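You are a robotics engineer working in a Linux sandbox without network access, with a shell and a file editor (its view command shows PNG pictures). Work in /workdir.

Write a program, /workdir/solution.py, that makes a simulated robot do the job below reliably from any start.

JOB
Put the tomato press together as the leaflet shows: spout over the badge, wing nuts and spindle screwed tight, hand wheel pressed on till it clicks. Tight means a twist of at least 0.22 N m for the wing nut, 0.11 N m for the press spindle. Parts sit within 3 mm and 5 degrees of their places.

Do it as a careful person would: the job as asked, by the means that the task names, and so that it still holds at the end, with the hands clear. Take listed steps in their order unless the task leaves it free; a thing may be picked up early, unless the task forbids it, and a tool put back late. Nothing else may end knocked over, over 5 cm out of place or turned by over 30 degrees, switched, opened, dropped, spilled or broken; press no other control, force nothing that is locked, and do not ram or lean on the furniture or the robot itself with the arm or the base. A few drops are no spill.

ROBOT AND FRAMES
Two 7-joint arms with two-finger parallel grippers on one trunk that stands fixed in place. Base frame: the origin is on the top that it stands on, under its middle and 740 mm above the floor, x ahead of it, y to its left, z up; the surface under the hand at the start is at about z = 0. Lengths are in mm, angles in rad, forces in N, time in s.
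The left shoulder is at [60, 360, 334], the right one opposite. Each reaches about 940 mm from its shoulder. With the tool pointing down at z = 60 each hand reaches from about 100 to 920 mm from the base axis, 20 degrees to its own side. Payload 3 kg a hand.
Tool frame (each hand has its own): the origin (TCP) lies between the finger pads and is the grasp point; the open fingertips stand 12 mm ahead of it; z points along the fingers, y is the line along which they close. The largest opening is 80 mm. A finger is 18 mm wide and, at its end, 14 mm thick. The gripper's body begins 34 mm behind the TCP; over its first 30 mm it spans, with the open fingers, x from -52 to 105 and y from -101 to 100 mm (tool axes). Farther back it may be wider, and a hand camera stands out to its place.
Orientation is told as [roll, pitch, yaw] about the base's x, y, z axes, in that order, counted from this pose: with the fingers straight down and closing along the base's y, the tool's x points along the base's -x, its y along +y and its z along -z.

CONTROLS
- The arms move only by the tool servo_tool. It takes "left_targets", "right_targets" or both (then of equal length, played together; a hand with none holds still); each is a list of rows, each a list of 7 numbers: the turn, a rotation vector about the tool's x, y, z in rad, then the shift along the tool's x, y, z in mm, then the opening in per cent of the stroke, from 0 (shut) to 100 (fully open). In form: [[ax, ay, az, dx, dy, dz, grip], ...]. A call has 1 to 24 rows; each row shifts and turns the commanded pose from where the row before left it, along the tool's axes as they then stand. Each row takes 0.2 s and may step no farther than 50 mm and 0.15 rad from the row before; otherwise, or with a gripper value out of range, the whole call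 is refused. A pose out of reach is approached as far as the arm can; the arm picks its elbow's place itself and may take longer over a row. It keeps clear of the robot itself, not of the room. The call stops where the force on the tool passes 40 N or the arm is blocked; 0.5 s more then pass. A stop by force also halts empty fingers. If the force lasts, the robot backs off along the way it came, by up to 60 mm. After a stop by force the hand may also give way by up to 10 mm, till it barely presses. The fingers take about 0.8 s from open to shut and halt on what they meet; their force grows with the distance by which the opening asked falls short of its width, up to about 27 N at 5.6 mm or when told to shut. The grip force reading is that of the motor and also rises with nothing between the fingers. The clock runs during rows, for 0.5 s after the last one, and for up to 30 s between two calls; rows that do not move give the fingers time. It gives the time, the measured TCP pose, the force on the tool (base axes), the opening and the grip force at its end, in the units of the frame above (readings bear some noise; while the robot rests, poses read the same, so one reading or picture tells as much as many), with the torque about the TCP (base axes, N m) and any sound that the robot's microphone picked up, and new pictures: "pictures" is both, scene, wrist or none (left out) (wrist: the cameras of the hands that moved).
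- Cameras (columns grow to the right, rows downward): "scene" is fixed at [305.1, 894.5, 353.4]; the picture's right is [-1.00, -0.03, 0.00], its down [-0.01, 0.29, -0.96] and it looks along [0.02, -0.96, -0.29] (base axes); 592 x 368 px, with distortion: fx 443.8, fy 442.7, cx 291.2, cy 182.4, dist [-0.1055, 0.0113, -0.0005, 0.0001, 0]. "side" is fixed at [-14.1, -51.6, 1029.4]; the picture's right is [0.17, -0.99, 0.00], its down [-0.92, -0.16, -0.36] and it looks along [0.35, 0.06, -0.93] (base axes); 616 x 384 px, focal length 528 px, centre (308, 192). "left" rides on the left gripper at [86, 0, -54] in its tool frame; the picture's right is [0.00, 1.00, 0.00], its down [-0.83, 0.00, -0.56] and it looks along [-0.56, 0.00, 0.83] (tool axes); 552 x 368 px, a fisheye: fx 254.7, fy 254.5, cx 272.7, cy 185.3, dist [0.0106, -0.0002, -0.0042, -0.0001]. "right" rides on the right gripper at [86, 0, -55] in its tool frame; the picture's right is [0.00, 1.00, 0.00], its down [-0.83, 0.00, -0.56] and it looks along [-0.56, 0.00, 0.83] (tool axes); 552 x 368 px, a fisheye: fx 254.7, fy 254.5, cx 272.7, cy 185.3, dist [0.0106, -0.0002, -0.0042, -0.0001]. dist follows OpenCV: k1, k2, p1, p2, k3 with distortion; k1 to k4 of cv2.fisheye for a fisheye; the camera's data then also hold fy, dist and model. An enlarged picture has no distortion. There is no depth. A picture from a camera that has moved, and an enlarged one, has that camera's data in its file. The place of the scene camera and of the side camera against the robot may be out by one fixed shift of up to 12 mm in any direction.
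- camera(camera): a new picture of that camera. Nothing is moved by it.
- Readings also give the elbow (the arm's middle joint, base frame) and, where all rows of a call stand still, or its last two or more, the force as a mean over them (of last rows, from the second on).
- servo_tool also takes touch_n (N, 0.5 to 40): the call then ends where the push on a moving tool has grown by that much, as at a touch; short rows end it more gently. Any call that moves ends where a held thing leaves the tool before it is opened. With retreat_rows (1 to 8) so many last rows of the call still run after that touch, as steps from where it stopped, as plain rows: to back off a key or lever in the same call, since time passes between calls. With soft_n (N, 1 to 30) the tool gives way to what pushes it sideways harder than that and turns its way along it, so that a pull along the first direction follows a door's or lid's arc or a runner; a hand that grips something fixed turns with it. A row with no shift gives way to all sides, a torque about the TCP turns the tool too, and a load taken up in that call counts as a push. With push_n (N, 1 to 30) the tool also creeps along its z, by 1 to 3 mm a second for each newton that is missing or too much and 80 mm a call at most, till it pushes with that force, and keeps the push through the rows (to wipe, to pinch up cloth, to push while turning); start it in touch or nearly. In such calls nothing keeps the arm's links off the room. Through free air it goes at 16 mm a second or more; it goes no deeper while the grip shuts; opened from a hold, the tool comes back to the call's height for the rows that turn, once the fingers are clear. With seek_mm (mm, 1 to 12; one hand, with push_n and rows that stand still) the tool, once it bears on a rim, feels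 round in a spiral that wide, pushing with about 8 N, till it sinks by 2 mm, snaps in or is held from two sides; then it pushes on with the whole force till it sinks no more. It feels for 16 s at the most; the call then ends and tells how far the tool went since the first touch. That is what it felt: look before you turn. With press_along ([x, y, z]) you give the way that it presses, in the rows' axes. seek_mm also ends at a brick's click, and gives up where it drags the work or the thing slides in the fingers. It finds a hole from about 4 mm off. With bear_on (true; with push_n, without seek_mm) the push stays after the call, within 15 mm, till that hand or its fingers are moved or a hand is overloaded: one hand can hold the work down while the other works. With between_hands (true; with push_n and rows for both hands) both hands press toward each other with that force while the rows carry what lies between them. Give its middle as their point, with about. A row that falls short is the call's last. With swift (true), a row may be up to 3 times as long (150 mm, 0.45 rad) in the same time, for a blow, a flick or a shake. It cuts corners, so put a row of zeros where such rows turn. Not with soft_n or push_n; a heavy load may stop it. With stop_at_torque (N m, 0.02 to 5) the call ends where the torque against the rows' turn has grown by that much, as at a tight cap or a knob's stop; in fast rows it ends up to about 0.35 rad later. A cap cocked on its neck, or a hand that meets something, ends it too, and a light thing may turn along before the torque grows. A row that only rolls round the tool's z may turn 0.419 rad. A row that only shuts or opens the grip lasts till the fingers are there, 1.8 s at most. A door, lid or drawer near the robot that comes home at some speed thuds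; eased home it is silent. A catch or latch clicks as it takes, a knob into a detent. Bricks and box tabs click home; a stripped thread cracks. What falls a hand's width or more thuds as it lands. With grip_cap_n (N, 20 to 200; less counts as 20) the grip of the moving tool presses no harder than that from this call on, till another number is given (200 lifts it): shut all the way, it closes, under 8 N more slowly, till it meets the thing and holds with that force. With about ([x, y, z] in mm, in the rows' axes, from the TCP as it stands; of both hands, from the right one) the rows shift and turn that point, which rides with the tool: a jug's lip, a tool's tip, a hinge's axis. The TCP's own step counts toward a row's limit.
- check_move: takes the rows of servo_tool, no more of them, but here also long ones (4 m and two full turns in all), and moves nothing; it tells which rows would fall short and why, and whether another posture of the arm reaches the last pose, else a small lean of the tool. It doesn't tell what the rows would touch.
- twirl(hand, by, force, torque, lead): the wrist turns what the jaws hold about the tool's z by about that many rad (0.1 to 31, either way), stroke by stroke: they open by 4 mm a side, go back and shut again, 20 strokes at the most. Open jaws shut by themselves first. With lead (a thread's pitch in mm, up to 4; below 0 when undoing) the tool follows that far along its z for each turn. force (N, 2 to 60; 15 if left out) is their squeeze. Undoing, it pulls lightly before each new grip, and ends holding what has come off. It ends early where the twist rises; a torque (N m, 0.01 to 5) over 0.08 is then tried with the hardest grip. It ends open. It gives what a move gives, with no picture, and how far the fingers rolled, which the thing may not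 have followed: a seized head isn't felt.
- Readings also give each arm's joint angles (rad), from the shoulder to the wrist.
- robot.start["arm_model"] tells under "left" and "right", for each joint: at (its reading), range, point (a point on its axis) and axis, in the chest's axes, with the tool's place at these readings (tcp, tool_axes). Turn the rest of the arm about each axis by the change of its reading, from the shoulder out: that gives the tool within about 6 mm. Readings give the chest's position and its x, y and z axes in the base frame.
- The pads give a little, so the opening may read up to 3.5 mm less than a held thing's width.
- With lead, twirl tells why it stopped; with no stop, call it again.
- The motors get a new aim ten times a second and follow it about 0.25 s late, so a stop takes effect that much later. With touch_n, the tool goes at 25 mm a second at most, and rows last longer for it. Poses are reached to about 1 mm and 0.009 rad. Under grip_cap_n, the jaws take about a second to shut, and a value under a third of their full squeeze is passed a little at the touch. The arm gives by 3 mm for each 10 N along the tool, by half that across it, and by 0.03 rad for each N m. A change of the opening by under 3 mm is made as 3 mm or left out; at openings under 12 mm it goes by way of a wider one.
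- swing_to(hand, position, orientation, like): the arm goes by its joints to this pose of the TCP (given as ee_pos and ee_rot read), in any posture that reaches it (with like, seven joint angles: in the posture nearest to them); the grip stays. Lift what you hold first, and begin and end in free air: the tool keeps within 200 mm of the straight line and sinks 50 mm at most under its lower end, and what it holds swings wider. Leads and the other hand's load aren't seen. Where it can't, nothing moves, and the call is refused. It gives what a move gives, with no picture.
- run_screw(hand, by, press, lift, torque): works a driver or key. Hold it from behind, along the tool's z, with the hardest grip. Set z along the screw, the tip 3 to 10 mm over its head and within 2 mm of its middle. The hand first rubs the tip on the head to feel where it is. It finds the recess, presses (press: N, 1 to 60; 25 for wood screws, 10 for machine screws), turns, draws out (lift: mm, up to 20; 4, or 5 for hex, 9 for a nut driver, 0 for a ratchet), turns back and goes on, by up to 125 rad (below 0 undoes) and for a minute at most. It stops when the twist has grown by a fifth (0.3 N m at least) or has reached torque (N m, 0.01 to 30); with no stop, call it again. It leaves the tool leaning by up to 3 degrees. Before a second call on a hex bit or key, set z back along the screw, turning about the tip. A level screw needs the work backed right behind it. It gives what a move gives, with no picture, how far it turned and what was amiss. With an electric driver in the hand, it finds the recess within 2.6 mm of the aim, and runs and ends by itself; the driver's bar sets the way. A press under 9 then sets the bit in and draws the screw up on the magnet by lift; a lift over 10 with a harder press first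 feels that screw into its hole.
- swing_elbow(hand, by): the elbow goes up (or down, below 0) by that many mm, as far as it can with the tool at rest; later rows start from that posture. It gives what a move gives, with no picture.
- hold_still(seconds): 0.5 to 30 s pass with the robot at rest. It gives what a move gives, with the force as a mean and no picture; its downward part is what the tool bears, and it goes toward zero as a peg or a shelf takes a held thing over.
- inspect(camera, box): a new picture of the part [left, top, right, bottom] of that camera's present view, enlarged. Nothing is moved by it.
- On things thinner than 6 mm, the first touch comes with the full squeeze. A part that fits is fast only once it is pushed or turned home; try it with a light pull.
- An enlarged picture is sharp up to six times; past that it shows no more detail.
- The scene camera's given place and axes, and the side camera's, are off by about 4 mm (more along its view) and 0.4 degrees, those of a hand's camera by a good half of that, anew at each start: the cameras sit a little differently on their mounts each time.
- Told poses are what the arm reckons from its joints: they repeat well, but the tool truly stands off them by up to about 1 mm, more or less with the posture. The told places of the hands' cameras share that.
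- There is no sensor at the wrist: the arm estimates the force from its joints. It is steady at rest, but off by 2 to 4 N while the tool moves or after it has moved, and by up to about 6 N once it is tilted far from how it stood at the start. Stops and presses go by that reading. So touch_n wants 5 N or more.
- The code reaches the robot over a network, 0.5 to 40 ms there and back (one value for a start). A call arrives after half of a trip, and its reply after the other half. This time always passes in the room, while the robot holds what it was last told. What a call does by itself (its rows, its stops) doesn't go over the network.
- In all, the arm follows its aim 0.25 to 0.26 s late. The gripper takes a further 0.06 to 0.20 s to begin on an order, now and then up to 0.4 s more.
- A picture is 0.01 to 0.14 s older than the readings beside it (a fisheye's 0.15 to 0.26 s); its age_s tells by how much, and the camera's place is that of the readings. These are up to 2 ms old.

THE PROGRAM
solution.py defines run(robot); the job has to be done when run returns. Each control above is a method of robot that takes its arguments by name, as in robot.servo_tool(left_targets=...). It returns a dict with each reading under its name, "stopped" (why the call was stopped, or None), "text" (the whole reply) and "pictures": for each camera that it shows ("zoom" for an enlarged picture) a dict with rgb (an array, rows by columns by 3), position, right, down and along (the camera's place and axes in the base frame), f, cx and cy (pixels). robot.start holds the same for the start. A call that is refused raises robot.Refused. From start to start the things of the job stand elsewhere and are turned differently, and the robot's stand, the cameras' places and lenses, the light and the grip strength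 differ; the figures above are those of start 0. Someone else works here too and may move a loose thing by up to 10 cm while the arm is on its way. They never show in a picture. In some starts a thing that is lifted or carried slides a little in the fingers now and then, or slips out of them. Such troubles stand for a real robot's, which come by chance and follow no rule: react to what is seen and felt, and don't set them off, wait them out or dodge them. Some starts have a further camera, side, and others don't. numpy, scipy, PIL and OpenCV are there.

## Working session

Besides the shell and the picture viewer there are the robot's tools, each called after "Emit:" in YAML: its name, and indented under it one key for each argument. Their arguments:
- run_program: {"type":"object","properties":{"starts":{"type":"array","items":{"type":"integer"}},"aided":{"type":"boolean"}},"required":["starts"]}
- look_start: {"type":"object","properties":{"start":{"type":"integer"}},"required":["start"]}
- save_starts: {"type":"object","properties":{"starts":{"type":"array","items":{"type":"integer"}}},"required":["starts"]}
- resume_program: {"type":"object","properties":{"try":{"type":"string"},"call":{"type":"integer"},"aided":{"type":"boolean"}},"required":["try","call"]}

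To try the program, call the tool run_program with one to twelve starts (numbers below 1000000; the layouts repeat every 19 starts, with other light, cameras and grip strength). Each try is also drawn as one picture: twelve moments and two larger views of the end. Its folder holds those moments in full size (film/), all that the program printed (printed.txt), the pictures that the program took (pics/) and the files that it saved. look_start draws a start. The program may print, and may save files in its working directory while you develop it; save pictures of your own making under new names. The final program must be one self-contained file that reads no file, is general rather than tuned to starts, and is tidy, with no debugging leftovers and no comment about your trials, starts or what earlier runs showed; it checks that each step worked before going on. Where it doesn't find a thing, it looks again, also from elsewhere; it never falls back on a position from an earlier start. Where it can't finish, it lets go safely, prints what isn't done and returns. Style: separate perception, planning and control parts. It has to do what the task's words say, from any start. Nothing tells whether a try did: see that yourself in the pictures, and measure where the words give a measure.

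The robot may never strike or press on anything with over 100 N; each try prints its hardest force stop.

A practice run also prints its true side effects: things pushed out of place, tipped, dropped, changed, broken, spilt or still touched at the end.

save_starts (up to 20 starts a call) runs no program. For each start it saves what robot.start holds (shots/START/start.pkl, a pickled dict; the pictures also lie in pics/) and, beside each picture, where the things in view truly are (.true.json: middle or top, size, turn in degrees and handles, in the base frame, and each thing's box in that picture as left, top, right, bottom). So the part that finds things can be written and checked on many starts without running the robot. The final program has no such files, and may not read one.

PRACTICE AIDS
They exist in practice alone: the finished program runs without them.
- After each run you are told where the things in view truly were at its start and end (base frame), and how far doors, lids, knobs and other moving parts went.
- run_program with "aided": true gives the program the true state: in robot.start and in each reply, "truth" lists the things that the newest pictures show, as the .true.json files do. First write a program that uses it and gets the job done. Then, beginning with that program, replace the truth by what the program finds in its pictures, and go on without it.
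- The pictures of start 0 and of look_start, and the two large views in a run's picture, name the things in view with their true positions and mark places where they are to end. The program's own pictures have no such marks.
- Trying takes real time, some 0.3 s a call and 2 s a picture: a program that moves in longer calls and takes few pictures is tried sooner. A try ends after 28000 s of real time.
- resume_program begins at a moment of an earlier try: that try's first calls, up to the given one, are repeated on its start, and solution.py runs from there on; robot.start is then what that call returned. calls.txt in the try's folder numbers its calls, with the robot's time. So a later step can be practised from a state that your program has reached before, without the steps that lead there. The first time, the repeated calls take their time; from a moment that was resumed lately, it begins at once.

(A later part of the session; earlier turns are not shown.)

```bash
cd /workdir && cat src/c_robot.py src/d_vision.py
```

```text
# ======================================================================================
# Robot model: arm kinematics and the space that arm and hand take up
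# ======================================================================================

SIDES = ("left", "right")
TOOL_DOWN = np.diag([-1.0, 1.0, -1.0, 1.0])
FULL_GAP = 80.0
FINGER_TIP = 12.0
CAMERA_MOUNT = shift(86.0, 0.0, -54.0) @ rot_y(-0.5986) @ rot_z(math.pi / 2)

HAND = Shape(
    profile_xz([(-21, -34), (-32, -100), (32, -100), (21, -34)], 104),
    box(-36, 36, -104, 104, -150, -100),
    box(-52, -25, -25, 25, -98, -56),
    cylinder(47, -150, -100),
    box(-16, 16, -16, 16, -30, 1, CAMERA_MOUNT),
    profile_xz([(28, -104), (90, -76), (84, -64), (28, -88)], 7),
)
FINGER = Shape(
    box(-9, 9, 0, 14, -8, FINGER_TIP),
    Prism([(2, -8), (15, -34), (27, -34), (14, -8)], -10.5, 10.5,
          np.array([[0.0, 0, 1, 0], [1, 0, 0, 0], [0, 1, 0, 0], [0, 0, 0, 1]])),
)
PALM = box(-24, 24, -70, 70, -36, -32).surface(5.0)


def finger_frames(gap):
    return [shift(y=gap / 2), rot_z(math.pi) @ shift(y=gap / 2)]


def pose_from_reading(position, angles):
    pose = shift(*position)
    pose[:3, :3] = Rotation.from_euler("xyz", angles).as_matrix()
    return pose @ TOOL_DOWN


def angles_of(pose):
    return Rotation.from_matrix((pose @ TOOL_DOWN)[:3, :3]).as_euler("xyz")


class Kinematics:
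    """One seven-joint arm. Joint vectors are in the convention of the readings."""

    LINKS = [(0, 0, 0), (0, 0, -1), (0, 316, 1), (82.5, 0, 1), (-82.5, 384, -1), (0, 0, 1), (88, 0, 1)]
    TOOL_LENGTH = 207.0
    BALL_RADIUS = 62.0
    # Balls that cover the links: (frame, x, y, z); frame 7 is the tool's.
    BALLS = np.array([
        (1, 0, 0, -65), (1, 0, 0, 65), (1, 0, -80, 0), (1, 0, -160, 0),
        (2, 0, 0, -80), (2, 40, 25, -35), (3, 0, 0, -52), (3, 0, 0, 52), (3, -45, 45, 25),
        (4, 0, 0, -270), (4, 0, 15, -200), (4, 0, 50, -130), (4, 0, 62, -60), (4, 0, 68, 0),
        (5, 0, 0, 0), (5, 88, 18, 0), (7, 0, 0, -150),
    ], float)
    HAND_BALLS = np.array([(0, y, z) for y in (-72, -25, 25, 72) for z in (-66, -115)]
                          + [(85, 0, -70), (0, -28, -12), (0, 28, -12)], float)
    HAND_BALL_RADIUS = 38.0
    HAND_CORNERS = np.array([(x, y, -36) for x in (-16, 16) for y in (-102, -50, 50, 102)]
                            + [(-52, 0, -60), (112, -16, -70), (112, 16, -70), (99, 0, -44)], float)

    def __init__(self, side, start):
        model = start["arm_model"][side]
        self.side = side
        self.shoulder = np.array(model["point"][0]) + start["chest position"]
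        self.limits = np.array(model["range"])
        mirror = -1.0 if side == "left" else 1.0
        self.signs = np.array([mirror, 1, mirror, -1, mirror, -1, mirror])
        self.offsets = np.array([0, 0, 0, 0, 0, math.pi, mirror * math.pi / 4])
        self.stroke_start = self.limits[6].mean() - mirror * math.pi / 2
        self.shunned = []    # postures that the robot has refused, each with a distance to keep from it
        self.random = np.random.default_rng(0)
        self.owners = self.BALLS[:, 0].astype(int)
        self.centres = self.BALLS[:, 1:].copy()
        self.centres[np.isin(self.owners, (2, 4)), 1] *= mirror
        self.centres[self.owners == 3, 2] *= mirror
        self.flange = shift(z=self.TOOL_LENGTH) @ rot_z(math.pi - mirror * math.pi / 4)

    def frames(self, joints):
        """The seven joint frames and the tool's, for n joint vectors: n x 8 x 4 x 4."""
        angles = np.atleast_2d(joints) * self.signs + self.offsets
        frame, frames = shift(*self.shoulder), []
        for (a, d, quarter), angle in zip(self.LINKS, angles.T):
            spin = np.tile(np.eye(4), (len(angle), 1, 1))
            spin[:, 0, 0] = spin[:, 1, 1] = np.cos(angle)
            spin[:, 1, 0], spin[:, 0, 1] = np.sin(angle), -np.sin(angle)
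            frame = frame @ (shift(x=a) @ rot_x(quarter * math.pi / 2) @ shift(z=d)) @ spin
            frames.append(frame)
        return np.stack(frames + [frame @ self.flange], 1)

    def tool(self, joints):
        return self.frames(joints)[0, 7]

    def balls(self, frames):
        """Centres of the arm's balls and of the hand's."""
        owner = frames[:, self.owners]
        arm = np.einsum("nkij,kj->nki", owner[..., :3, :3], self.centres) + owner[..., :3, 3]
        hand = self.HAND_BALLS @ frames[:, 7, :3, :3].transpose(0, 2, 1) + frames[:, 7, None, :3, 3]
        return arm, hand

    def shun(self, joints):
        """Keep away from a posture; the farther, the more postures near it are shunned already."""
        earlier = sum(np.linalg.norm((joints - other)[:6]) < radius + 0.5 for other, radius in self.shunned)
        self.shunned.append((joints, 0.3 + 0.25 * earlier))

    def welcome(self, joints):
        """Whether postures are clear of the shunned ones, however the hand is rolled."""
        clear = [np.linalg.norm((np.atleast_2d(joints) - other)[:, :6], axis=1) > radius for other, radius in self.shunned]
        return np.all([np.ones(len(np.atleast_2d(joints)), bool), *clear], axis=0)

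    def slack(self, joints):
        """How far the joint nearest to its limit is from it."""
        return np.minimum(joints - self.limits[:, 0], self.limits[:, 1] - joints).min(-1)

    def postures(self, poses, samples=81):
        """All postures for the tool poses, sampled over the last joint: (pose index, joints)."""
        wrist_frames = np.asarray(poses) @ inverse(self.flange)
        index = np.repeat(np.arange(len(wrist_frames)), samples)
        q7 = np.tile(np.linspace(-2.8, 2.8, samples), len(wrist_frames))
        frame = wrist_frames[index]
        x6 = frame[:, :3, 0] * np.cos(q7)[:, None] - frame[:, :3, 1] * np.sin(q7)[:, None]
        y6 = -frame[:, :3, 2]
        span = frame[:, :3, 3] - 88 * x6 - self.shoulder
        a, b = 316 * 384 - 82.5 ** 2, -82.5 * 700
        with np.errstate(invalid="ignore"):
            cosine = ((span ** 2).sum(1) - 2 * 82.5 ** 2 - 316 ** 2 - 384 ** 2) / 2 / math.hypot(a, b)
            q4 = math.atan2(b, a) - np.arccos(cosine)
            c4, s4 = np.cos(q4)[:, None], np.sin(q4)[:, None]
            across, along = 82.5 * c4 + 316 * s4 - 82.5, 316 * c4 - 82.5 * s4 + 384
            u, v = (span * x6).sum(1), (span * y6).sum(1)
            spread = np.arccos(along[:, 0] / np.hypot(u, v))
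        found = []
        for branch in (-1, 1):
            q6 = (np.arctan2(u, v) + branch * spread) % (2 * math.pi)
            c6, s6 = np.cos(q6)[:, None], np.sin(q6)[:, None]
            z5, x5 = s6 * x6 + c6 * y6, c6 * x6 - s6 * y6
            x4 = (span - along * z5) / across
            q5 = np.arctan2((x4 * np.cross(x6, y6)).sum(1), (x4 * x5).sum(1))
            x3, z3 = c4 * x4 - s4 * z5, s4 * x4 + c4 * z5
            for lean in (-1, 1):
                q2 = lean * np.arccos(np.clip(z3[:, 2], -1, 1))
                q1 = np.arctan2(lean * z3[:, 1], lean * z3[:, 0])
                c1, s1 = np.cos(q1), np.sin(q1)
                q3 = np.arctan2(x3[:, 1] * c1 - x3[:, 0] * s1,
                                (x3[:, 0] * c1 + x3[:, 1] * s1) * np.cos(q2) - x3[:, 2] * np.sin(q2))
                found.append(np.stack([q1, q2, q3, q4, q5, q6, q7], 1))
        joints = (np.concatenate(found) - self.offsets) * self.signs
        valid = self.slack(joints) > 0.03
        return np.tile(index, 4)[valid], joints[valid]

    def follow(self, joints, pose):
        """The posture for the pose that is reached from the given one with least motion."""
        joints = np.array(joints, float)
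        for _ in range(12):
            frames = self.frames(joints)[0]
            tool = frames[7]
            error = np.r_[(pose[:3, 3] - tool[:3, 3]) / 300, rotation_vector(pose @ inverse(tool))]
            if np.abs(error).max() < 3e-4:
                return joints
            axes = frames[:7, :3, 2] * self.signs[:, None]
            jacobian = np.c_[np.cross(axes, tool[:3, 3] - frames[:7, :3, 3]) / 300, axes].T
            joints += jacobian.T @ np.linalg.solve(jacobian @ jacobian.T + 1e-4 * np.eye(6), error)
        return None


# ======================================================================================
# Perception I: pictures, and fitting a part's edges to them
# ======================================================================================

def camera_pose(picture):
    axes = np.column_stack([picture["right"], picture["down"], picture["along"]])
    pose = shift(*picture["position"])
    pose[:3, :3] = Rotation.from_matrix(axes).as_matrix()
    return pose


def look_up(image, pixels):
    """Bilinear samples of an image; zero outside it."""
    flat = pixels.reshape(-1, 2).astype(np.float32)
    padded = np.pad(flat, ((0, -len(flat) % 512 + 512), (0, 0))).reshape(-1, 512, 2)
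    values = cv2.remap(image, padded, None, cv2.INTER_LINEAR)
    return values.reshape(-1, *image.shape[2:])[:len(flat)].reshape(*pixels.shape[:-1], *image.shape[2:])


class View:
    """A picture without distortion, with its camera and the things known to block its sight."""

    def __init__(self, rgb, pose, focal, centre, blockers=()):
        self.rgb, self.pose, self.focal, self.centre = rgb, pose, focal, np.array(centre, float)
        self.blockers = list(blockers)
        self.size = np.array(rgb.shape[1::-1])
        smooth = cv2.GaussianBlur(rgb.astype(np.float32), (0, 0), 1.0)
        gx, gy = (cv2.Sobel(smooth, cv2.CV_32F, *order, scale=1 / 8) for order in ((1, 0), (0, 1)))
        tensor = np.stack([(gx * gx).mean(2), (gx * gy).mean(2), (gy * gy).mean(2)], -1)
        grain = np.percentile(np.sqrt(tensor[::3, ::3, 0] + tensor[::3, ::3, 2]), 40)
        brightness = cv2.GaussianBlur(smooth.mean(2), (0, 0), 4.0)
        self.tensor = tensor / ((0.012 * brightness + 1.5 * grain + 0.05) ** 2)[..., None]
        self.chroma = -np.diff(np.log(smooth + 4), axis=2)    # red against green, green against blue
        self.wood = np.zeros(2)                               # the chroma of the table in this camera

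    @property
    def eye(self):
        return self.pose[:3, 3]

    def project(self, points):
        local = (points - self.eye) @ self.pose[:3, :3]
        return local[..., :2] / np.maximum(local[..., 2:], 1.0) * self.focal + self.centre

    def rays(self, pixels):
        flat = (np.asarray(pixels, float) - self.centre) / self.focal
        return unit(np.concatenate([flat, np.ones_like(flat[..., :1])], -1) @ self.pose[:3, :3].T)

    def shows(self, points, border=3):
        pixels = self.project(points)
        return ((pixels > border) & (pixels < self.size - 1 - border)).all(-1)

    def pixel_size(self, point):
        return np.linalg.norm(point - self.eye) / self.focal

    def edge_strength(self, pixels, direction):
        """0 to 1: how clearly an edge runs through each pixel in the given direction."""
        return directed_strength(look_up(self.tensor, pixels), direction[..., 0], direction[..., 1])

    def layers(self):
        """The strength of edges in eight directions."""
        return [(255 * directed_strength(self.tensor, math.cos(a), math.sin(a)) ** 2).astype(np.uint8)
                for a in circle_of(8) / 2]

    def edge_maps(self, tolerance):
        """For each direction: how much an edge within the tolerance (in pixels) stands out against
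        edges of other directions. Also gives the scale of the maps."""
        block, width = max(1, int(tolerance / 1.5)), 2 * int(round(0.8 * tolerance)) + 1
        grown = [cv2.dilate(layer, np.ones((width, width), np.uint8))[::block, ::block] for layer in self.layers]
        maps = np.array([cv2.GaussianBlur(g.astype(np.float32), (0, 0), 0.6 * tolerance / block) for g in grown])
        return (maps - 0.8 * maps.mean(0)) / 255, 1 / block

    def tint(self, name, points):
        """0 to 1: how clearly the picture has the named colour where the points show."""
        red, yellow = np.moveaxis(look_up(self.chroma, self.project(points)) - self.wood, -1, 0)
        excess = {"red": red - 0.12, "brass": yellow - 0.13 - np.abs(red + 0.03), "grey": np.minimum(-0.1 - red, -yellow)}
        return np.clip(excess[name] / 0.1, 0, 1)


def directed_strength(tensor, c, s):
    xx, xy, yy = np.moveaxis(tensor, -1, 0)
    along = np.maximum(xx * c * c + 2 * xy * c * s + yy * s * s, 0)
    excess = np.maximum(np.sqrt(np.maximum(xx + yy - along, 0)) - 1.5 * np.sqrt(along), 0)
    return excess / (excess + 1.0)


def hidden_by(shape, pose, points, eye):
    """Which points the shape at this pose hides from the eye."""
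    to_local = inverse(pose)
    points, eye = apply(to_local, points), apply(to_local, eye)
    directions = unit(eye - points)
    with np.errstate(divide="ignore", invalid="ignore"):
        bounds = (np.stack([shape.low - 0.5, shape.high + 0.5])[:, None] - points) / directions
    first = np.maximum(bounds.min(0).max(1), 0.8)
    last = np.minimum(bounds.max(0).min(1), np.linalg.norm(eye - points, axis=1))
    hidden = last > first
    if hidden.any():
        count = int(np.clip((last - first)[hidden].max() / 1.5, 6, 70))
        depths = first[hidden, None] + (last - first)[hidden, None] * np.linspace(0, 1, count) ** 1.4
        samples = points[hidden, None] + depths[..., None] * directions[hidden, None]
        hidden[hidden] = shape.contains(samples, 0.15).any(1)
    return hidden


def visible_edges(shape, pose, view, others=()):
    """Points and tangents, in the shape's frame, of the edges that the view should show."""
    field = view.pixel_size(apply(pose, shape.middle)) * view.size[0]
    step = float(np.clip(min(shape.reach / 16, field / 70), 1.0, 6.0))
    points, tangents = shape.edges(apply(inverse(pose), view.eye), step)
    world = apply(pose, points)
    seen = view.shows(world)
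    seen &= np.abs((unit(world - view.eye) * (tangents @ pose[:3, :3].T)).sum(1)) < 0.95
    for blocker, place in [(shape, pose), *view.blockers, *others]:
        seen[seen] = ~hidden_by(blocker, place, world[seen], view.eye)
    return points[seen], tangents[seen]


def match_edges(view, points, tangents, spread):
    """For each edge point: the normal across the line of sight, how far off the picture's edge
    lies along it (mm), and how sure that is."""
    normals = unit(np.cross(tangents, points - view.eye))
    pixel = view.pixel_size(points.mean(0))
    spread = max(spread, 1.2 * pixel)
    step = max(0.7 * pixel, spread / 8)
    offsets = np.arange(-int(2.5 * spread / step) - 1, int(2.5 * spread / step) + 2) * step
    direction = unit(view.project(points + 0.2 * tangents) - view.project(points))
    profile = view.edge_strength(view.project(points[:, None] + offsets[:, None] * normals[:, None]),
                                 direction[:, None])
    before, here, after = profile[:, :-2], profile[:, 1:-1], profile[:, 2:]
    peak = offsets[1:-1] + step * np.clip((after - before) / np.maximum(4 * here - 2 * before - 2 * after, 1e-6), -0.5, 0.5)
    weight = ((here > before) & (here >= after)) * here ** 3 * np.exp(-0.5 * (peak / spread) ** 2)
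    total = weight.sum(1)
    return normals, (weight * peak).sum(1) / (total + 1e-9), total / (total + 0.08)


def edge_equations(view, pose, edges, spread, pivot):
    """Normal equations for a small turn about the pivot and a shift that align the edges."""
    if len(edges[0]) < 4:
        return np.zeros((6, 6)), np.zeros(6)
    points = apply(pose, edges[0])
    normals, offsets, weights = match_edges(view, points, edges[1] @ pose[:3, :3].T, spread)
    rows = np.c_[np.cross(points - pivot, normals), normals]
    weights = weights / (0.3 * spread + view.pixel_size(pivot)) ** 2 / 4
    return (rows.T * weights) @ rows, (rows.T * weights) @ offsets


def discount_size(matrix, vector, sight, doubt):
    """The equations if, by its size in the picture, a thing's distance is known only within the doubt."""
    along = np.r_[0.0, 0.0, 0.0, unit(sight)]
    column = matrix @ along
    gain = column / (along @ column + 1 / doubt ** 2)
    return matrix - np.outer(gain, column), vector - gain * (along @ vector)


def nudged(pose, twist, pivot):
    return shift(*(pivot + twist[3:])) @ turn(twist[:3]) @ shift(*-pivot) @ pose


FREE = (0.5, 0.5, 0.5, 30.0, 30.0, 30.0)
LEVEL = (1e-4, 1e-4, 0.5, 30.0, 30.0, 30.0)


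def fit_pose(shape, pose, views, spreads=(3.0, 1.5, 0.7, 0.35), doubt=FREE, others=(), about=None):
    """The pose near the given one at which the shape's edges lie on those of the pictures.
    doubt: how far the pose may be off, as turns and shifts (base axes) of a point of the shape;
    or their covariance."""
    prior, total = np.linalg.inv(doubt if np.ndim(doubt) == 2 else np.diag(np.square(doubt))), np.zeros(6)
    size_doubt = 0.45 / np.median(shape.high - shape.low)
    for spread in spreads:
        edges = [visible_edges(shape, pose, view, others) for view in views]
        for _ in range(5):
            pivot = apply(pose, shape.middle if about is None else about)
            matrix, vector = prior.copy(), -prior @ total
            for view, seen in zip(views, edges):
                sight = apply(pose, shape.middle) - view.eye
                a, b = discount_size(*edge_equations(view, pose, seen, spread, pivot), sight,
                                     size_doubt * np.linalg.norm(sight))
                matrix, vector = matrix + a, vector + b
            twist = 1.3 * np.linalg.solve(matrix, vector)
            pose, total = nudged(pose, twist, pivot), total + twist
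            if np.linalg.norm(twist[3:]) + shape.reach * np.linalg.norm(twist[:3]) < 0.04 * spread:
                break
    return pose


def confirmed_edges(shape, pose, views, others=(), tolerance=0.5):
    """0 to 1 for each of the shape's visible edge points: how well the pictures confirm it."""
    values = [np.zeros(0)]
    for view in views:
        points, tangents = visible_edges(shape, pose, view, others)
        if len(points) >= 4:
            values.append(match_edges(view, apply(pose, points), tangents @ pose[:3, :3].T, tolerance)[2])
    return np.concatenate(values)


def edge_support(shape, pose, views, others=(), tolerance=0.5):
    """0 to 1: the share of the shape's visible edges that the pictures confirm."""
    values = confirmed_edges(shape, pose, views, others, tolerance)
    return float(values.sum() / (len(values) + 4))


NARROWING = (3.0, 1.5, 0.7, 0.35)


def best_fit(shape, pose, views, doubt, others=(), about=None, widest=3.0):
    """Like fit_pose, but a wide search is believed only where it does better than a narrow one.
    Also gives the share of the edges that the pictures confirm."""
    best = pose, -1.0
    for first in reversed(range(NARROWING.index(widest), len(NARROWING) - 1)):
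        found = fit_pose(shape, pose, views, NARROWING[first:], doubt, others, about)
        support = edge_support(shape, found, views, others, 0.3)
        best = (found, support) if support > best[1] + 0.005 else best
    return best


def held_pose(shape, taken, last, view, downs):
    """The pose of a held part in the tool's frame, from a picture in that frame, and how well it fits.
    Since it was taken, or last seen, it may have swung between the pads or slid where it has been down."""
    about = apply(inverse(taken), (0, 0, 4))
    slides = np.c_[np.zeros((len(downs), 3)), np.multiply(downs, (1, 0, 1))]
    doubt = np.diag(np.square((0.012, 0.04, 0.012, 0.35, 0.3, 0.35))) + 4.0 * slides.T @ slides / len(slides)
    best = best_fit(shape, taken, [view], doubt, about=about)
    other = best if last is taken else best_fit(shape, last, [view], doubt, about=about)
    best = other if other[1] > best[1] + 0.03 else best
    if best[1] < 0.6:
        starts = [shift(*far * slides.mean(0)[3:]) @ shift(x, 0, 4) @ rot_y(pitch) @ shift(z=-4) @ taken
                  for far, x, pitch in itertools.product((0, 4, 8), (-3, 0, 3), (-0.3, 0, 0.3))]
        poses = [fit_pose(shape, start, [view], doubt=(0.04, 0.2, 0.03, 2.0, 0.4, 2.0), about=about) for start in starts]
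        other = max(((pose, edge_support(shape, pose, [view], (), 0.3)) for pose in poses), key=lambda fit: fit[1])
        best = other if other[1] > best[1] + 0.07 else best
    return best


# Straight edges of a finger pad, in the finger's frame.
PAD_EDGES = np.array([
    [(8.8, 2.5, -5.3), (8.8, 8.5, -5.3)], [(-8.8, 2.0, -5.3), (-8.8, 8.5, -5.3)],
    [(8.8, 9.39, -4.3), (8.8, 9.39, 7.0)], [(6.8, 8.24, -5.3), (-7.8, 8.24, -5.3)],
    [(7.1, 2.0, 11.18), (7.1, 9.0, 11.18)], [(-8.8, 0.0, -4.8), (-8.8, 0.0, -0.3)]])


def pad_edges(gap, side):
    points = np.linspace(PAD_EDGES[:, 0], PAD_EDGES[:, 1], 8, axis=1).reshape(-1, 3) + [0, gap / 2, 0]
    tangents = np.repeat(unit(PAD_EDGES[:, 1] - PAD_EDGES[:, 0]), 8, axis=0)
    return points * [1, side, 1], tangents * [1, side, 1]


def true_mount(shots):
    """Where the camera sits on the hand, from pictures of the pads: (view in the tool frame, pad edges).
    Returns the correction to the told camera pose, and how well the pads fit."""
    told = shots[0][0].pose
    grid = np.stack(np.meshgrid(spaced(-7.5, 7.5, 0.3), spaced(-7.5, 7.5, 0.3), spaced(-12, 12, 1.0)), -1).reshape(-1, 3)
    offsets, score = grid @ told[:3, :3].T, 0.0
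    for view, (points, tangents) in shots:
        direction = unit(view.project(points + tangents) - view.project(points))[::2]
        score = score + view.edge_strength(view.project(points[::2] + offsets[:, None]), direction).sum(1)
    pads, total = shift(*offsets[np.argmax(score)]), np.zeros(6)
    prior = np.diag([1 / 0.002 ** 2] * 3 + [0.0] * 3)
    for spread in np.repeat((0.4, 0.25, 0.15, 0.1), 6):
        matrix, vector = prior + 0.01 * np.eye(6), -prior @ total
        for view, edges in shots:
            a, b = edge_equations(view, pads, edges, spread, np.zeros(3))
            matrix, vector = matrix + 4 * a, vector + 4 * b
        twist = np.linalg.solve(matrix, vector)
        pads, total = nudged(pads, twist, np.zeros(3)), total + twist
    support = np.mean([match_edges(view, apply(pads, p), t, 0.1)[2].mean() for view, (p, t) in shots])
    return inverse(told) @ inverse(pads) @ told, support
```

```bash
cd /workdir && cat src/e_ascene.py src/e_bsearch.py
```

```text
def pieces_of(group):
    """The shapes of a group of bodies, each with its pose in the first one's frame."""
    return [(body.shape, inverse(group[0].pose) @ body.pose) for body in group]


def move_group(group, pose):
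    """Move bodies together, so that the first one comes to this pose."""
    for body, (_, relative) in zip(group, pieces_of(group)):
        body.pose = pose @ relative


class Scene:
    """What is known about the table."""

    def __init__(self):
        self.loose, self.built, self.boards, self.others = [], [], [], []
        self.walls = (690.0, -530.0)

    def bodies(self, without=()):
        return [b for b in self.loose + self.built + self.boards + self.others if b not in without]

    def blockers(self, without=()):
        return [(b.shape, b.pose) for b in self.loose + self.built if b not in without]

    def part(self, kind):
        return next(b for b in self.built if b.kind == kind)

    def build(self, body):
        """From now on the body is a part of the press."""
        self.loose.remove(body)
        self.built.append(body)

    def groups(self):
        """The parts of the press, in groups that have play against each other."""
        loose = [("basin",), ("disc",), ("drum",), ("plate", "button")]
        groups = [[body for body in self.built if body.kind in kinds] for kinds in loose]
        return [group for group in [[b for b in self.built if b not in sum(groups, [])], *groups] if group]

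    def flats(self):
        """The level tops on which things may lie: (body, height of its top)."""
        tops = {"base": BASE_TOP, "crossbar": 16.0, "drying board": BOARD_TOP, "peg board": BOARD_TOP}
        return [(b, b.pose[2, 3] + tops[b.kind]) for b in self.boards + self.built if b.kind in tops]

    def ground(self, points, inset=0.0):
        """The height of the top that lies under each point."""
        heights = np.zeros(len(points))
        for body, top in self.flats():
            heights[body.covers(points, inset) & (points[:, 2] > top - 20)] = top
        for peg in self.pegs(WASHER_PEGS):
            heights[np.linalg.norm(points[:, :2] - peg[:2, 3], axis=1) < 7 - inset / 2] = WASHER_PEG_TOP
        return heights

    def clearance(self, body):
        """How far a body is above what it lies on."""
        points = body.surface(3.0)
        return (points[:, 2] - self.ground(points, 2.5)).min()

    def set_down(self, body):
        """Take out a small error in the height at which a loose body was seen."""
        clearance = self.clearance(body)
        if abs(clearance) < 6:
            body.pose = moved(body.pose, -clearance * UP)

    def resting_places(self, places):
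        """Those of the places at which a thing could lie, each at the height of what it would lie on."""
        keep = (places[:, 0] < self.walls[0]) & (places[:, 1] > self.walls[1])
        places = places[keep]
        found = [places + self.ground(places + 20 * UP)[:, None] * UP]
        found += [places[body.covers(places)] + top * UP for body, top in self.flats() if top > 50]
        for peg in self.pegs(WASHER_PEGS):
            found.append(places[np.linalg.norm(places[:, :2] - peg[:2, 3], axis=1) < 12] + WASHER_PEG_TOP * UP)
        return np.concatenate(found)

    def pegs(self, frames):
        return [board.pose @ frame for board in self.boards if board.kind == "peg board" for frame in frames]


# ======================================================================================
# Perception II: finding things on the table
# ======================================================================================

class Look(NamedTuple):
    """How a kind of thing appears: its colour, and how it may lie (tilts about its x axis, in degrees)."""

    tint: str
    tilts: tuple = (0,)
    round: bool = True
    mark: Shape = None      # a small piece of it that tells how it is turned
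    turns: int = 1          # in how many ways it looks the same apart from that


LOOKS = {
    "leaflet": Look("grey", round=False),
    "drying board": Look("grey", round=False),
    "peg board": Look("grey", round=False, mark=Shape(SPINDLE_TUBE), turns=2),
    "base": Look("red", round=False, mark=Shape(BADGE), turns=2),
    "crossbar": Look("red", (0, 13, 26, 90), round=False),
    "basin": Look("grey", mark=Shape(SPOUT), turns=120),
    "drum": Look("grey", (0, 90)),
    "plate": Look("red", (0, 122)),
    "disc": Look("grey"),
    "wheel": Look("grey", (0, 22, 43, 180)),
    "sleeve": Look("grey", (0, 90)),
    "washer": Look("grey"),
    "spindle": Look("grey", (90, 78)),
    "button": Look("brass", (0, 30, 90, 180)),
    "nut": Look("brass", (0, 85, 125, 180), round=False),
}
SURE, PLAUSIBLE = 0.56, 0.36    # likenesses
TABLE_AREA = np.array([[90.0, -620.0], [680.0, 660.0]])


def grid_over(area, step):
    axes = [np.arange(low, high, step) for low, high in zip(*area)]
    return np.stack(np.meshgrid(*axes, [0.0], indexing="ij"), -1).reshape(-1, 3)


def wood_chroma(views):
    """The colour of the table top, which fills most of these pictures."""
    ground = grid_over([(100, -480), (520, 560)], 10.0)
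    chroma = np.concatenate([look_up(view.chroma, view.project(ground[view.shows(ground)])) for view in views])
    return np.median(chroma[chroma[:, 0] > np.percentile(chroma[:, 0], 45)], axis=0)


def facing_points(shape, pose, view, others):
    """Points of the shape's surface that the view shows, apart from those on its outline."""
    points = apply(pose, shape.surface(round(float(min(shape.reach / 7, 3 * np.ptp([shape.low, shape.high], axis=0).min())), 1)))
    points = points[view.shows(points)]
    points = points[hidden_by(shape, pose, points + 30 * unit(points - view.eye), view.eye)]
    for blocker in [*view.blockers, *others]:
        points = points[~hidden_by(*blocker, points, view.eye)]
    return points


def tint_share(tint, shape, pose, views, others=()):
    values = [view.tint(tint, facing_points(shape, pose, view, others)) for view in views]
    return np.concatenate(values + [[0.0]]).mean()


def badge_contrast(pose, views):
    """How much the base's side differs, at both ends of where the badge would be, from the side beyond them."""
    lines = [(-69.0, 15.0), (-71.0, 15.0), (-70.0, 12.0), (-70.0, 8.0), (-67.5, 15.0)]
    points = apply(pose, [[[[(end * (start + x), y, z) for x in range(0, 12, 2)] for start in (22, 40)]
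                           for end in (-1, 1)] for y, z in lines])
    contrasts = [0.0, 0.0]
    for view in views:
        if view.shows(points).all():
            colours = np.log(look_up(view.rgb, view.project(points)).mean(3) + 8)
            steps = colours[:, :, 0] - colours[:, :, 1]
            contrasts.append(math.sqrt(max((steps[:, 0] * steps[:, 1]).sum(1).max(), 0)))
    return np.mean(sorted(contrasts)[-2:])


def turned_by_mark(body, views, others, farthest):
    """The body's pose, turned about its axis so that its mark (spout, badge or tube) is where it shows."""
    look = LOOKS[body.kind]

    def merit(pose):
        if body.kind == "base":
            return badge_contrast(pose, views)
        blockers = [(body.shape, pose), *others]
        return (confirmed_edges(look.mark, pose, views, blockers, 2.0 if look.turns == 2 else 1.0) - 0.3).sum()

    angles = sorted(wrap(circle_of(look.turns)), key=abs)
    return max((body.pose @ rot_z(a) for a in angles if abs(a) <= farthest), key=merit)


def lying_poses(kind, tilt):
    """The poses in which a thing lies on the ground with this tilt, its middle over the origin."""
    shape = SHAPES[kind]
    pose = rot_x(math.radians(tilt)) @ shift(*-shape.middle)
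    pose = moved(pose, -apply(pose, shape.surface(6.0))[:, 2].min() * UP)
    return [pose] if LOOKS[kind].round and tilt % 180 == 0 else [rot_z(yaw) @ pose for yaw in circle_of(32)]


def likely_places(kind, views, places):
    """Those of the places around which the pictures have the colour of this kind of thing."""
    size = np.sort(SHAPES[kind].high - SHAPES[kind].low)
    around = [(0, 0, 0)] + [(math.cos(a), math.sin(a), 0) for a in circle_of(6)]
    points = places[:, None] + (0.3 if size[1] > 80 else 0.2) * size[1] * np.array(around) + min(size[0] / 2, 12) * UP
    total, count = np.zeros(len(places)), np.zeros(len(places))
    for view in views:
        shown = view.shows(points[:, 0], 8)
        total[shown] += view.tint(LOOKS[kind].tint, points[shown]).mean(1)
        count[shown] += 1
    return places[(count > 1) & (total > (0.3 if size[1] < 80 else 0.45) * count)]


@functools.lru_cache(maxsize=None)
def outline_from(kind, direction, distance):
    """A few points, and their tangents, of the edges that are seen from a place in the thing's frame."""
    shape = SHAPES[kind]
    eye = shape.middle + distance * unit(direction)
    points, tangents = shape.edges(eye, shape.reach / 6)
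    seen = np.flatnonzero(~hidden_by(shape, np.eye(4), points, eye))
    seen = seen[::len(seen) // 90 + 1]
    return points[seen], tangents[seen]


def outline_scores(kind, pose, places, view, maps, scale):
    """How well a thing's edges, shifted to each place, meet those of the picture: (sums, counts)."""
    middle = places.mean(0)
    sight = apply(inverse(pose), view.eye - middle) - SHAPES[kind].middle
    points, tangents = outline_from(kind, tuple(np.round(4 * unit(sight))), 450.0)
    points, tangents = apply(pose, points), tangents @ pose[:3, :3].T
    direction = view.project(middle + points + 0.2 * tangents) - view.project(middle + points)
    layers = np.round(np.arctan2(direction[:, 1], direction[:, 0]) / (math.pi / 8)).astype(np.int32) % 8
    offsets, points = ((p @ view.pose[:3, :3]).T.astype(np.float32) for p in (places - view.eye, points))
    x, y, z = offsets[:, :, None] + points[:, None]
    zoom = np.float32(view.focal * scale) / np.maximum(z, 1)
    columns, rows = ((v * zoom + np.float32(c * scale + 0.5)).astype(np.int32) for v, c in zip((x, y), view.centre))
    inside = (columns > 0) & (rows > 0) & (columns < maps.shape[2]) & (rows < maps.shape[1])
    values = maps.take((layers * maps.shape[1] + rows) * maps.shape[2] + columns, mode="clip")
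    return (values * inside).sum(1), inside.sum(1) + 0.15 * len(layers)


def peaks_of(scores, places, apart):
    first = np.argmax(scores)
    far = np.flatnonzero(np.linalg.norm(places - places[first], axis=1) > apart)
    return [first, far[np.argmax(scores[far])]] if len(far) else [first]


class Match(NamedTuple):
    body: Body
    likeness: float     # 0 to 1: the share of its edges and colour that the pictures confirm
    merit: float        # for comparing it with other readings of the same pictures


class Search:
    """Looks for one kind of thing in a set of pictures."""

    def __init__(self, kind, views, scene, area=TABLE_AREA, carried=(), without=()):
        """carried: shapes, and their poses, that stand on the thing; without: bodies of the scene to leave out of account."""
        self.kind, self.shape, self.views, self.scene, self.area = kind, SHAPES[kind], views, scene, area
        self.tolerance = float(np.clip(self.shape.reach / 11, 1.5, 12.0))
        self.known = scene.bodies(without)
        self.blockers, self.carried, self.maps = scene.blockers(without), carried, {}
        self.least_colour = 0.2

    def tiles(self):
        """The places that are worth trying, in groups that are seen from much the same direction."""
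        places = grid_over(self.area, 1.4 * self.tolerance)
        if self.kind in GRASPS:
            places = self.scene.resting_places(places)
        for body in self.scene.others:
            places = places[~body.covers(places)]
        places = likely_places(self.kind, self.views, places)
        cells = places // max(120.0, 2 * self.shape.reach)
        tiles = np.unique(cells, axis=0, return_inverse=True)[1].ravel()
        return [places[tiles == k] for k in np.unique(tiles)]

    def rough_poses(self, tilt, count, near=()):
        """The likeliest poses with this tilt, anywhere or near the given points."""
        found = []
        for tile in self.tiles:
            if len(near):
                tile = tile[np.linalg.norm(tile[:, None, :2] - np.array(near)[:, :2], axis=-1).min(1) < 25]
            seeing = [view for view in self.views if view.shows(tile).sum() > 0.05 * len(tile)]
            for view in set(seeing) - set(self.maps):
                self.maps[view] = view.edge_maps(self.tolerance / view.pixel_size(tile[0]))
            for pose in lying_poses(self.kind, tilt) if seeing else ():
                sums, counts = sum(np.array(outline_scores(self.kind, pose, tile, v, *self.maps[v])) for v in seeing)
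                found += [(sums[k] / counts[k], moved(pose, tile[k])) for k in peaks_of(sums / counts, tile, self.shape.reach)]
        kept = []
        for _, pose in sorted(found, key=lambda item: -item[0]):
            rivals = [p for p in kept if np.linalg.norm(apply(p - pose, self.shape.middle)) < self.shape.reach]
            if len(kept) < count and len(rivals) < 2 and all(np.abs(p - pose)[:3, :3].max() > 0.6 for p in rivals):
                kept.append(pose)
        return kept

    def surroundings(self, pose):
        middle = apply(pose, self.shape.middle)
        return ([view for view in self.views if view.shows(middle, -0.6 * self.shape.reach / view.pixel_size(middle))],
                [b for b in self.blockers if np.linalg.norm(apply(b[1], b[0].middle) - middle) < 250]
                + [(shape, pose @ seat) for shape, seat in self.carried])

    def refined(self, pose, widest=None, level=None):
        """The best match near this pose. A thing that starts out level stays so."""
        views, others = self.surroundings(pose)
        level = abs(pose[2, 2]) > 0.99999 if level is None else level
        doubt = (1e-4, 1e-4, 0.3, 20, 20, 1.5) if level else (0.25, 0.25, 0.3, 6, 6, 3)
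        spreads = [s for s in (8.0, 4.0, 2.0) if s < (widest or 1.4 * self.tolerance)] + [1.0, 0.5]
        body = Body(self.kind, fit_pose(self.shape, pose, views, spreads, doubt, others))
        edges = confirmed_edges(self.shape, body.pose, views, others)
        colour = min(1.0, self.least_colour + tint_share(LOOKS[self.kind].tint, self.shape, body.pose, views, others) / 0.8)
        likeness = colour * edges.sum() / (len(edges) + 8)
        points = body.surface(6.0)
        clearance = abs((points[:, 2] - self.scene.ground(points)).min())
        merit = likeness + 0.1 * math.log(1 + len(edges) / max(len(views), 1)) + 0.04 * level
        return Match(body, likeness, merit - (0 if level else 0.025 * np.clip(clearance - 1.5, 0, 4)))

    def polished(self, match, turn_doubt=math.pi):
        """The match, or a better one right beside it."""
        body = match.body
        if LOOKS[self.kind].mark:
            match = self.refined(turned_by_mark(body, *self.surroundings(body.pose), turn_doubt), 1.5)
        starts = [moved(match.body.pose, 3 * np.array([math.cos(a), math.sin(a), 0])) for a in circle_of(4)]
        if self.kind == "nut":
            starts += [match.body.pose @ rot_z(roll) for roll in (-NUT_ROLL, NUT_ROLL)]
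        matches = [match] + [self.refined(pose, 1.5) for pose in starts]
        if self.kind in GRASPS:
            matches.append(self.refined(match.body.pose, 2.5, level=False))
        return max(matches, key=lambda m: m.merit)

    def distinct(self, matches):
        kept = []
        for match in sorted(matches, key=lambda m: -m.merit):
            if not any(overlap(match.body, other) for other in self.known + [m.body for m in kept]):
                kept.append(match)
        return kept

    def best(self, count, hints=()):
        """Up to so many bodies. If the hints are borne out, no other pose is tried."""
        matches = [self.refined(pose) for pose in hints]
        if sum(m.likeness > SURE for m in self.distinct(matches)) >= count:
            return [m.body for m in self.distinct(matches)[:count]]
        for tilt in LOOKS[self.kind].tilts:
            sure = [m.body.middle for m in self.distinct(matches) if m.likeness > SURE]
            poses = self.rough_poses(tilt, 2 * count + 1) if len(sure) < count else self.rough_poses(tilt, 2 * count, sure)
            matches += [self.refined(pose) for pose in poses]
        matches = self.distinct(matches)
        matches[:count] = [self.polished(m) for m in matches[:count]]
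        note(self.kind, [(round(m.likeness, 2), m.body.middle.round(), round(math.degrees(tilt_of(m.body.pose)))) for m in matches[:count + 1]])
        return [m.body for m in matches[:count] if m.likeness > PLAUSIBLE]

    def mark_shows(self, match):
        mark, pose = LOOKS[self.kind].mark, match.body.pose
        return not mark or edge_support(mark, pose, self.views, [(self.shape, pose), *self.blockers], 0.7) > 0.5

    def close_up(self, pose):
        """The best match in close views of a thing that should lie at this pose. Colour counts for
        little here, as polished parts mirror what is around them."""
        self.least_colour = 0.7
        match = self.polished(max((self.refined(pose, widest) for widest in (1.5, 5.0)), key=lambda m: m.merit), 0.25)
        if match.likeness < 0.7 or not self.mark_shows(match):
            poses = [pose for tilt in LOOKS[self.kind].tilts for pose in self.rough_poses(tilt, 3)]
            match = self.polished(max([match] + [self.refined(pose) for pose in poses], key=lambda m: m.merit))
        return match if self.mark_shows(match) else match._replace(likeness=0.0)


def overlap(body, other):
    """Whether two bodies claim the same place."""
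    apart = np.linalg.norm(body.middle - other.middle)
    if "board" in body.kind:
        return other.shape.reach > 160 and other.covers(body.surface(12.0)).mean() > 0.1
    if body.kind == other.kind:
        return apart < 0.8 * np.sort(body.shape.high - body.shape.low)[1]
    return "board" not in other.kind and apart < body.shape.reach + other.shape.reach and \
        other.shape.contains(apply(inverse(other.pose), body.surface(6.0)), 1.0).mean() > 0.15


def fit_press(scene, views, others=()):
    """Fit the press as it is built so far to close views, first as a whole and then group by group.
    Returns how well they confirm it."""
    whole, pose, doubt = joined(pieces_of(scene.built)), scene.built[0].pose, (1e-4, 1e-4, 0.02, 3, 3, 1e-3)
    fits = [best_fit(whole, pose, views, doubt, others)]
    for x, y in ((4, 0), (-4, 0), (0, 4), (0, -4)) if fits[0][1] < 0.56 else ():
        fits.append(best_fit(whole, pose @ shift(x, y), views, doubt, others, widest=1.5))
    move_group(scene.built, max(fits, key=lambda fit: fit[1])[0])
    for group in scene.groups() if scene.built[1:] else ():
        around = [(body.shape, body.pose) for body in scene.built if body not in group] + list(others)
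        doubt = (1e-4, 1e-4, 0.005, 1, 1, 1e-3)
        move_group(group, best_fit(joined(pieces_of(group)), group[0].pose, views, doubt, around, widest=1.5)[0])
    support = edge_support(joined(pieces_of(scene.built)), scene.built[0].pose, views, others, 0.3)
    note("press", scene.built[0].pose[:3, 3], yaw_of(scene.built[0].pose), "moved", scene.built[0].pose[:2, 3] - pose[:2, 3], support, *[(inverse(scene.built[0].pose) @ g[0].pose)[:2, 3].round(1).tolist() for g in scene.groups()[1:]])
    return support


def table_edge(views, axis, distances, span):
    """Where the wood ends along a base axis: that of the distances at which it gives way to grey."""
    steps = []
    for view in views:
        points = np.zeros((len(distances), len(span), 3))
        points[..., axis], points[..., 1 - axis] = distances[:, None], span
        grey = np.where(view.shows(points), look_up(view.chroma, view.project(points))[..., 0], np.nan)
        steps.append(grey[:-6] - grey[6:])
    steps = np.concatenate(steps, 1)
    seen = np.isfinite(steps).sum(1)
    drop = np.clip(np.nan_to_num(steps), -0.2, 0.2).sum(1) / (seen + 20)
    note("edge", axis, distances[3 + np.argmax(drop)], drop.max())
    return distances[3 + np.argmax(drop)] if drop.max() > 0.03 else None


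def usual_poses(kind, scene):
    """Where parts of this kind are kept when they are on their pegs."""
    pegs = {"sleeve": (SLEEVE_PEGS, BOARD_TOP), "washer": (WASHER_PEGS, WASHER_PEG_TOP)}
    frames, height = pegs.get(kind, ((), 0))
    return [moved(peg, height * UP) for peg in scene.pegs(frames)]


def read_walls(scene, views):
    front = table_edge(views, 0, np.arange(620, 1000, 2.0), np.arange(-500, 600, 10.0))
    side = table_edge(views, 1, np.arange(-470, -900, -2.0), np.arange(100, 680, 10.0))
    scene.walls = (front - 3 if front else scene.walls[0], side + 3 if side else scene.walls[1])


def read_table(scene, views, wide_views, held=None):
    """Bring the scene up to date from pictures of the whole table. Returns whether they show the press."""
    before, scene.loose = [body for body in scene.loose if body is not held], []
    present = [body.kind for body in scene.built + [held] if body]
    if not scene.others:
        scene.others = Search("leaflet", views + wide_views, scene).best(1)
    boards, scene.boards = scene.boards, []
    for kind in ("drying board", "peg board"):
        known = [board for board in boards if board.kind == kind]
        scene.boards += Search(kind, views, scene).best(1, [board.pose for board in known]) or known
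    press, scene.built = scene.built, []
    found = Search("base", views, scene, carried=pieces_of(press)[1:]).best(1, [base.pose for base in press[:1]])
    if press:
        for base in found:
            base.pose = base.pose @ rot_z(math.pi * (base.pose[:2, 0] @ press[0].pose[:2, 0] < 0))
    else:
        found = [base for base in found if badge_contrast(base.pose, views) > 0.6]
    for body in scene.boards + found:
        body.pose = moved(body.pose, -body.pose[2, 3] * UP)
    scene.built = press or found
    if found:
        move_group(scene.built, found[0].pose)
    for kind in LOOKS:
        count = sum(fit.kind == kind for fit in LEAFLET_STEPS) - present.count(kind)
        if kind in GRASPS and count:
            hints = [body.pose for body in before if body.kind == kind] + usual_poses(kind, scene)
            scene.loose += Search(kind, views, scene).best(count, hints)
    for body in scene.loose:
        scene.set_down(body)
    scene.loose += [held] if held else []
    return bool(found)
```

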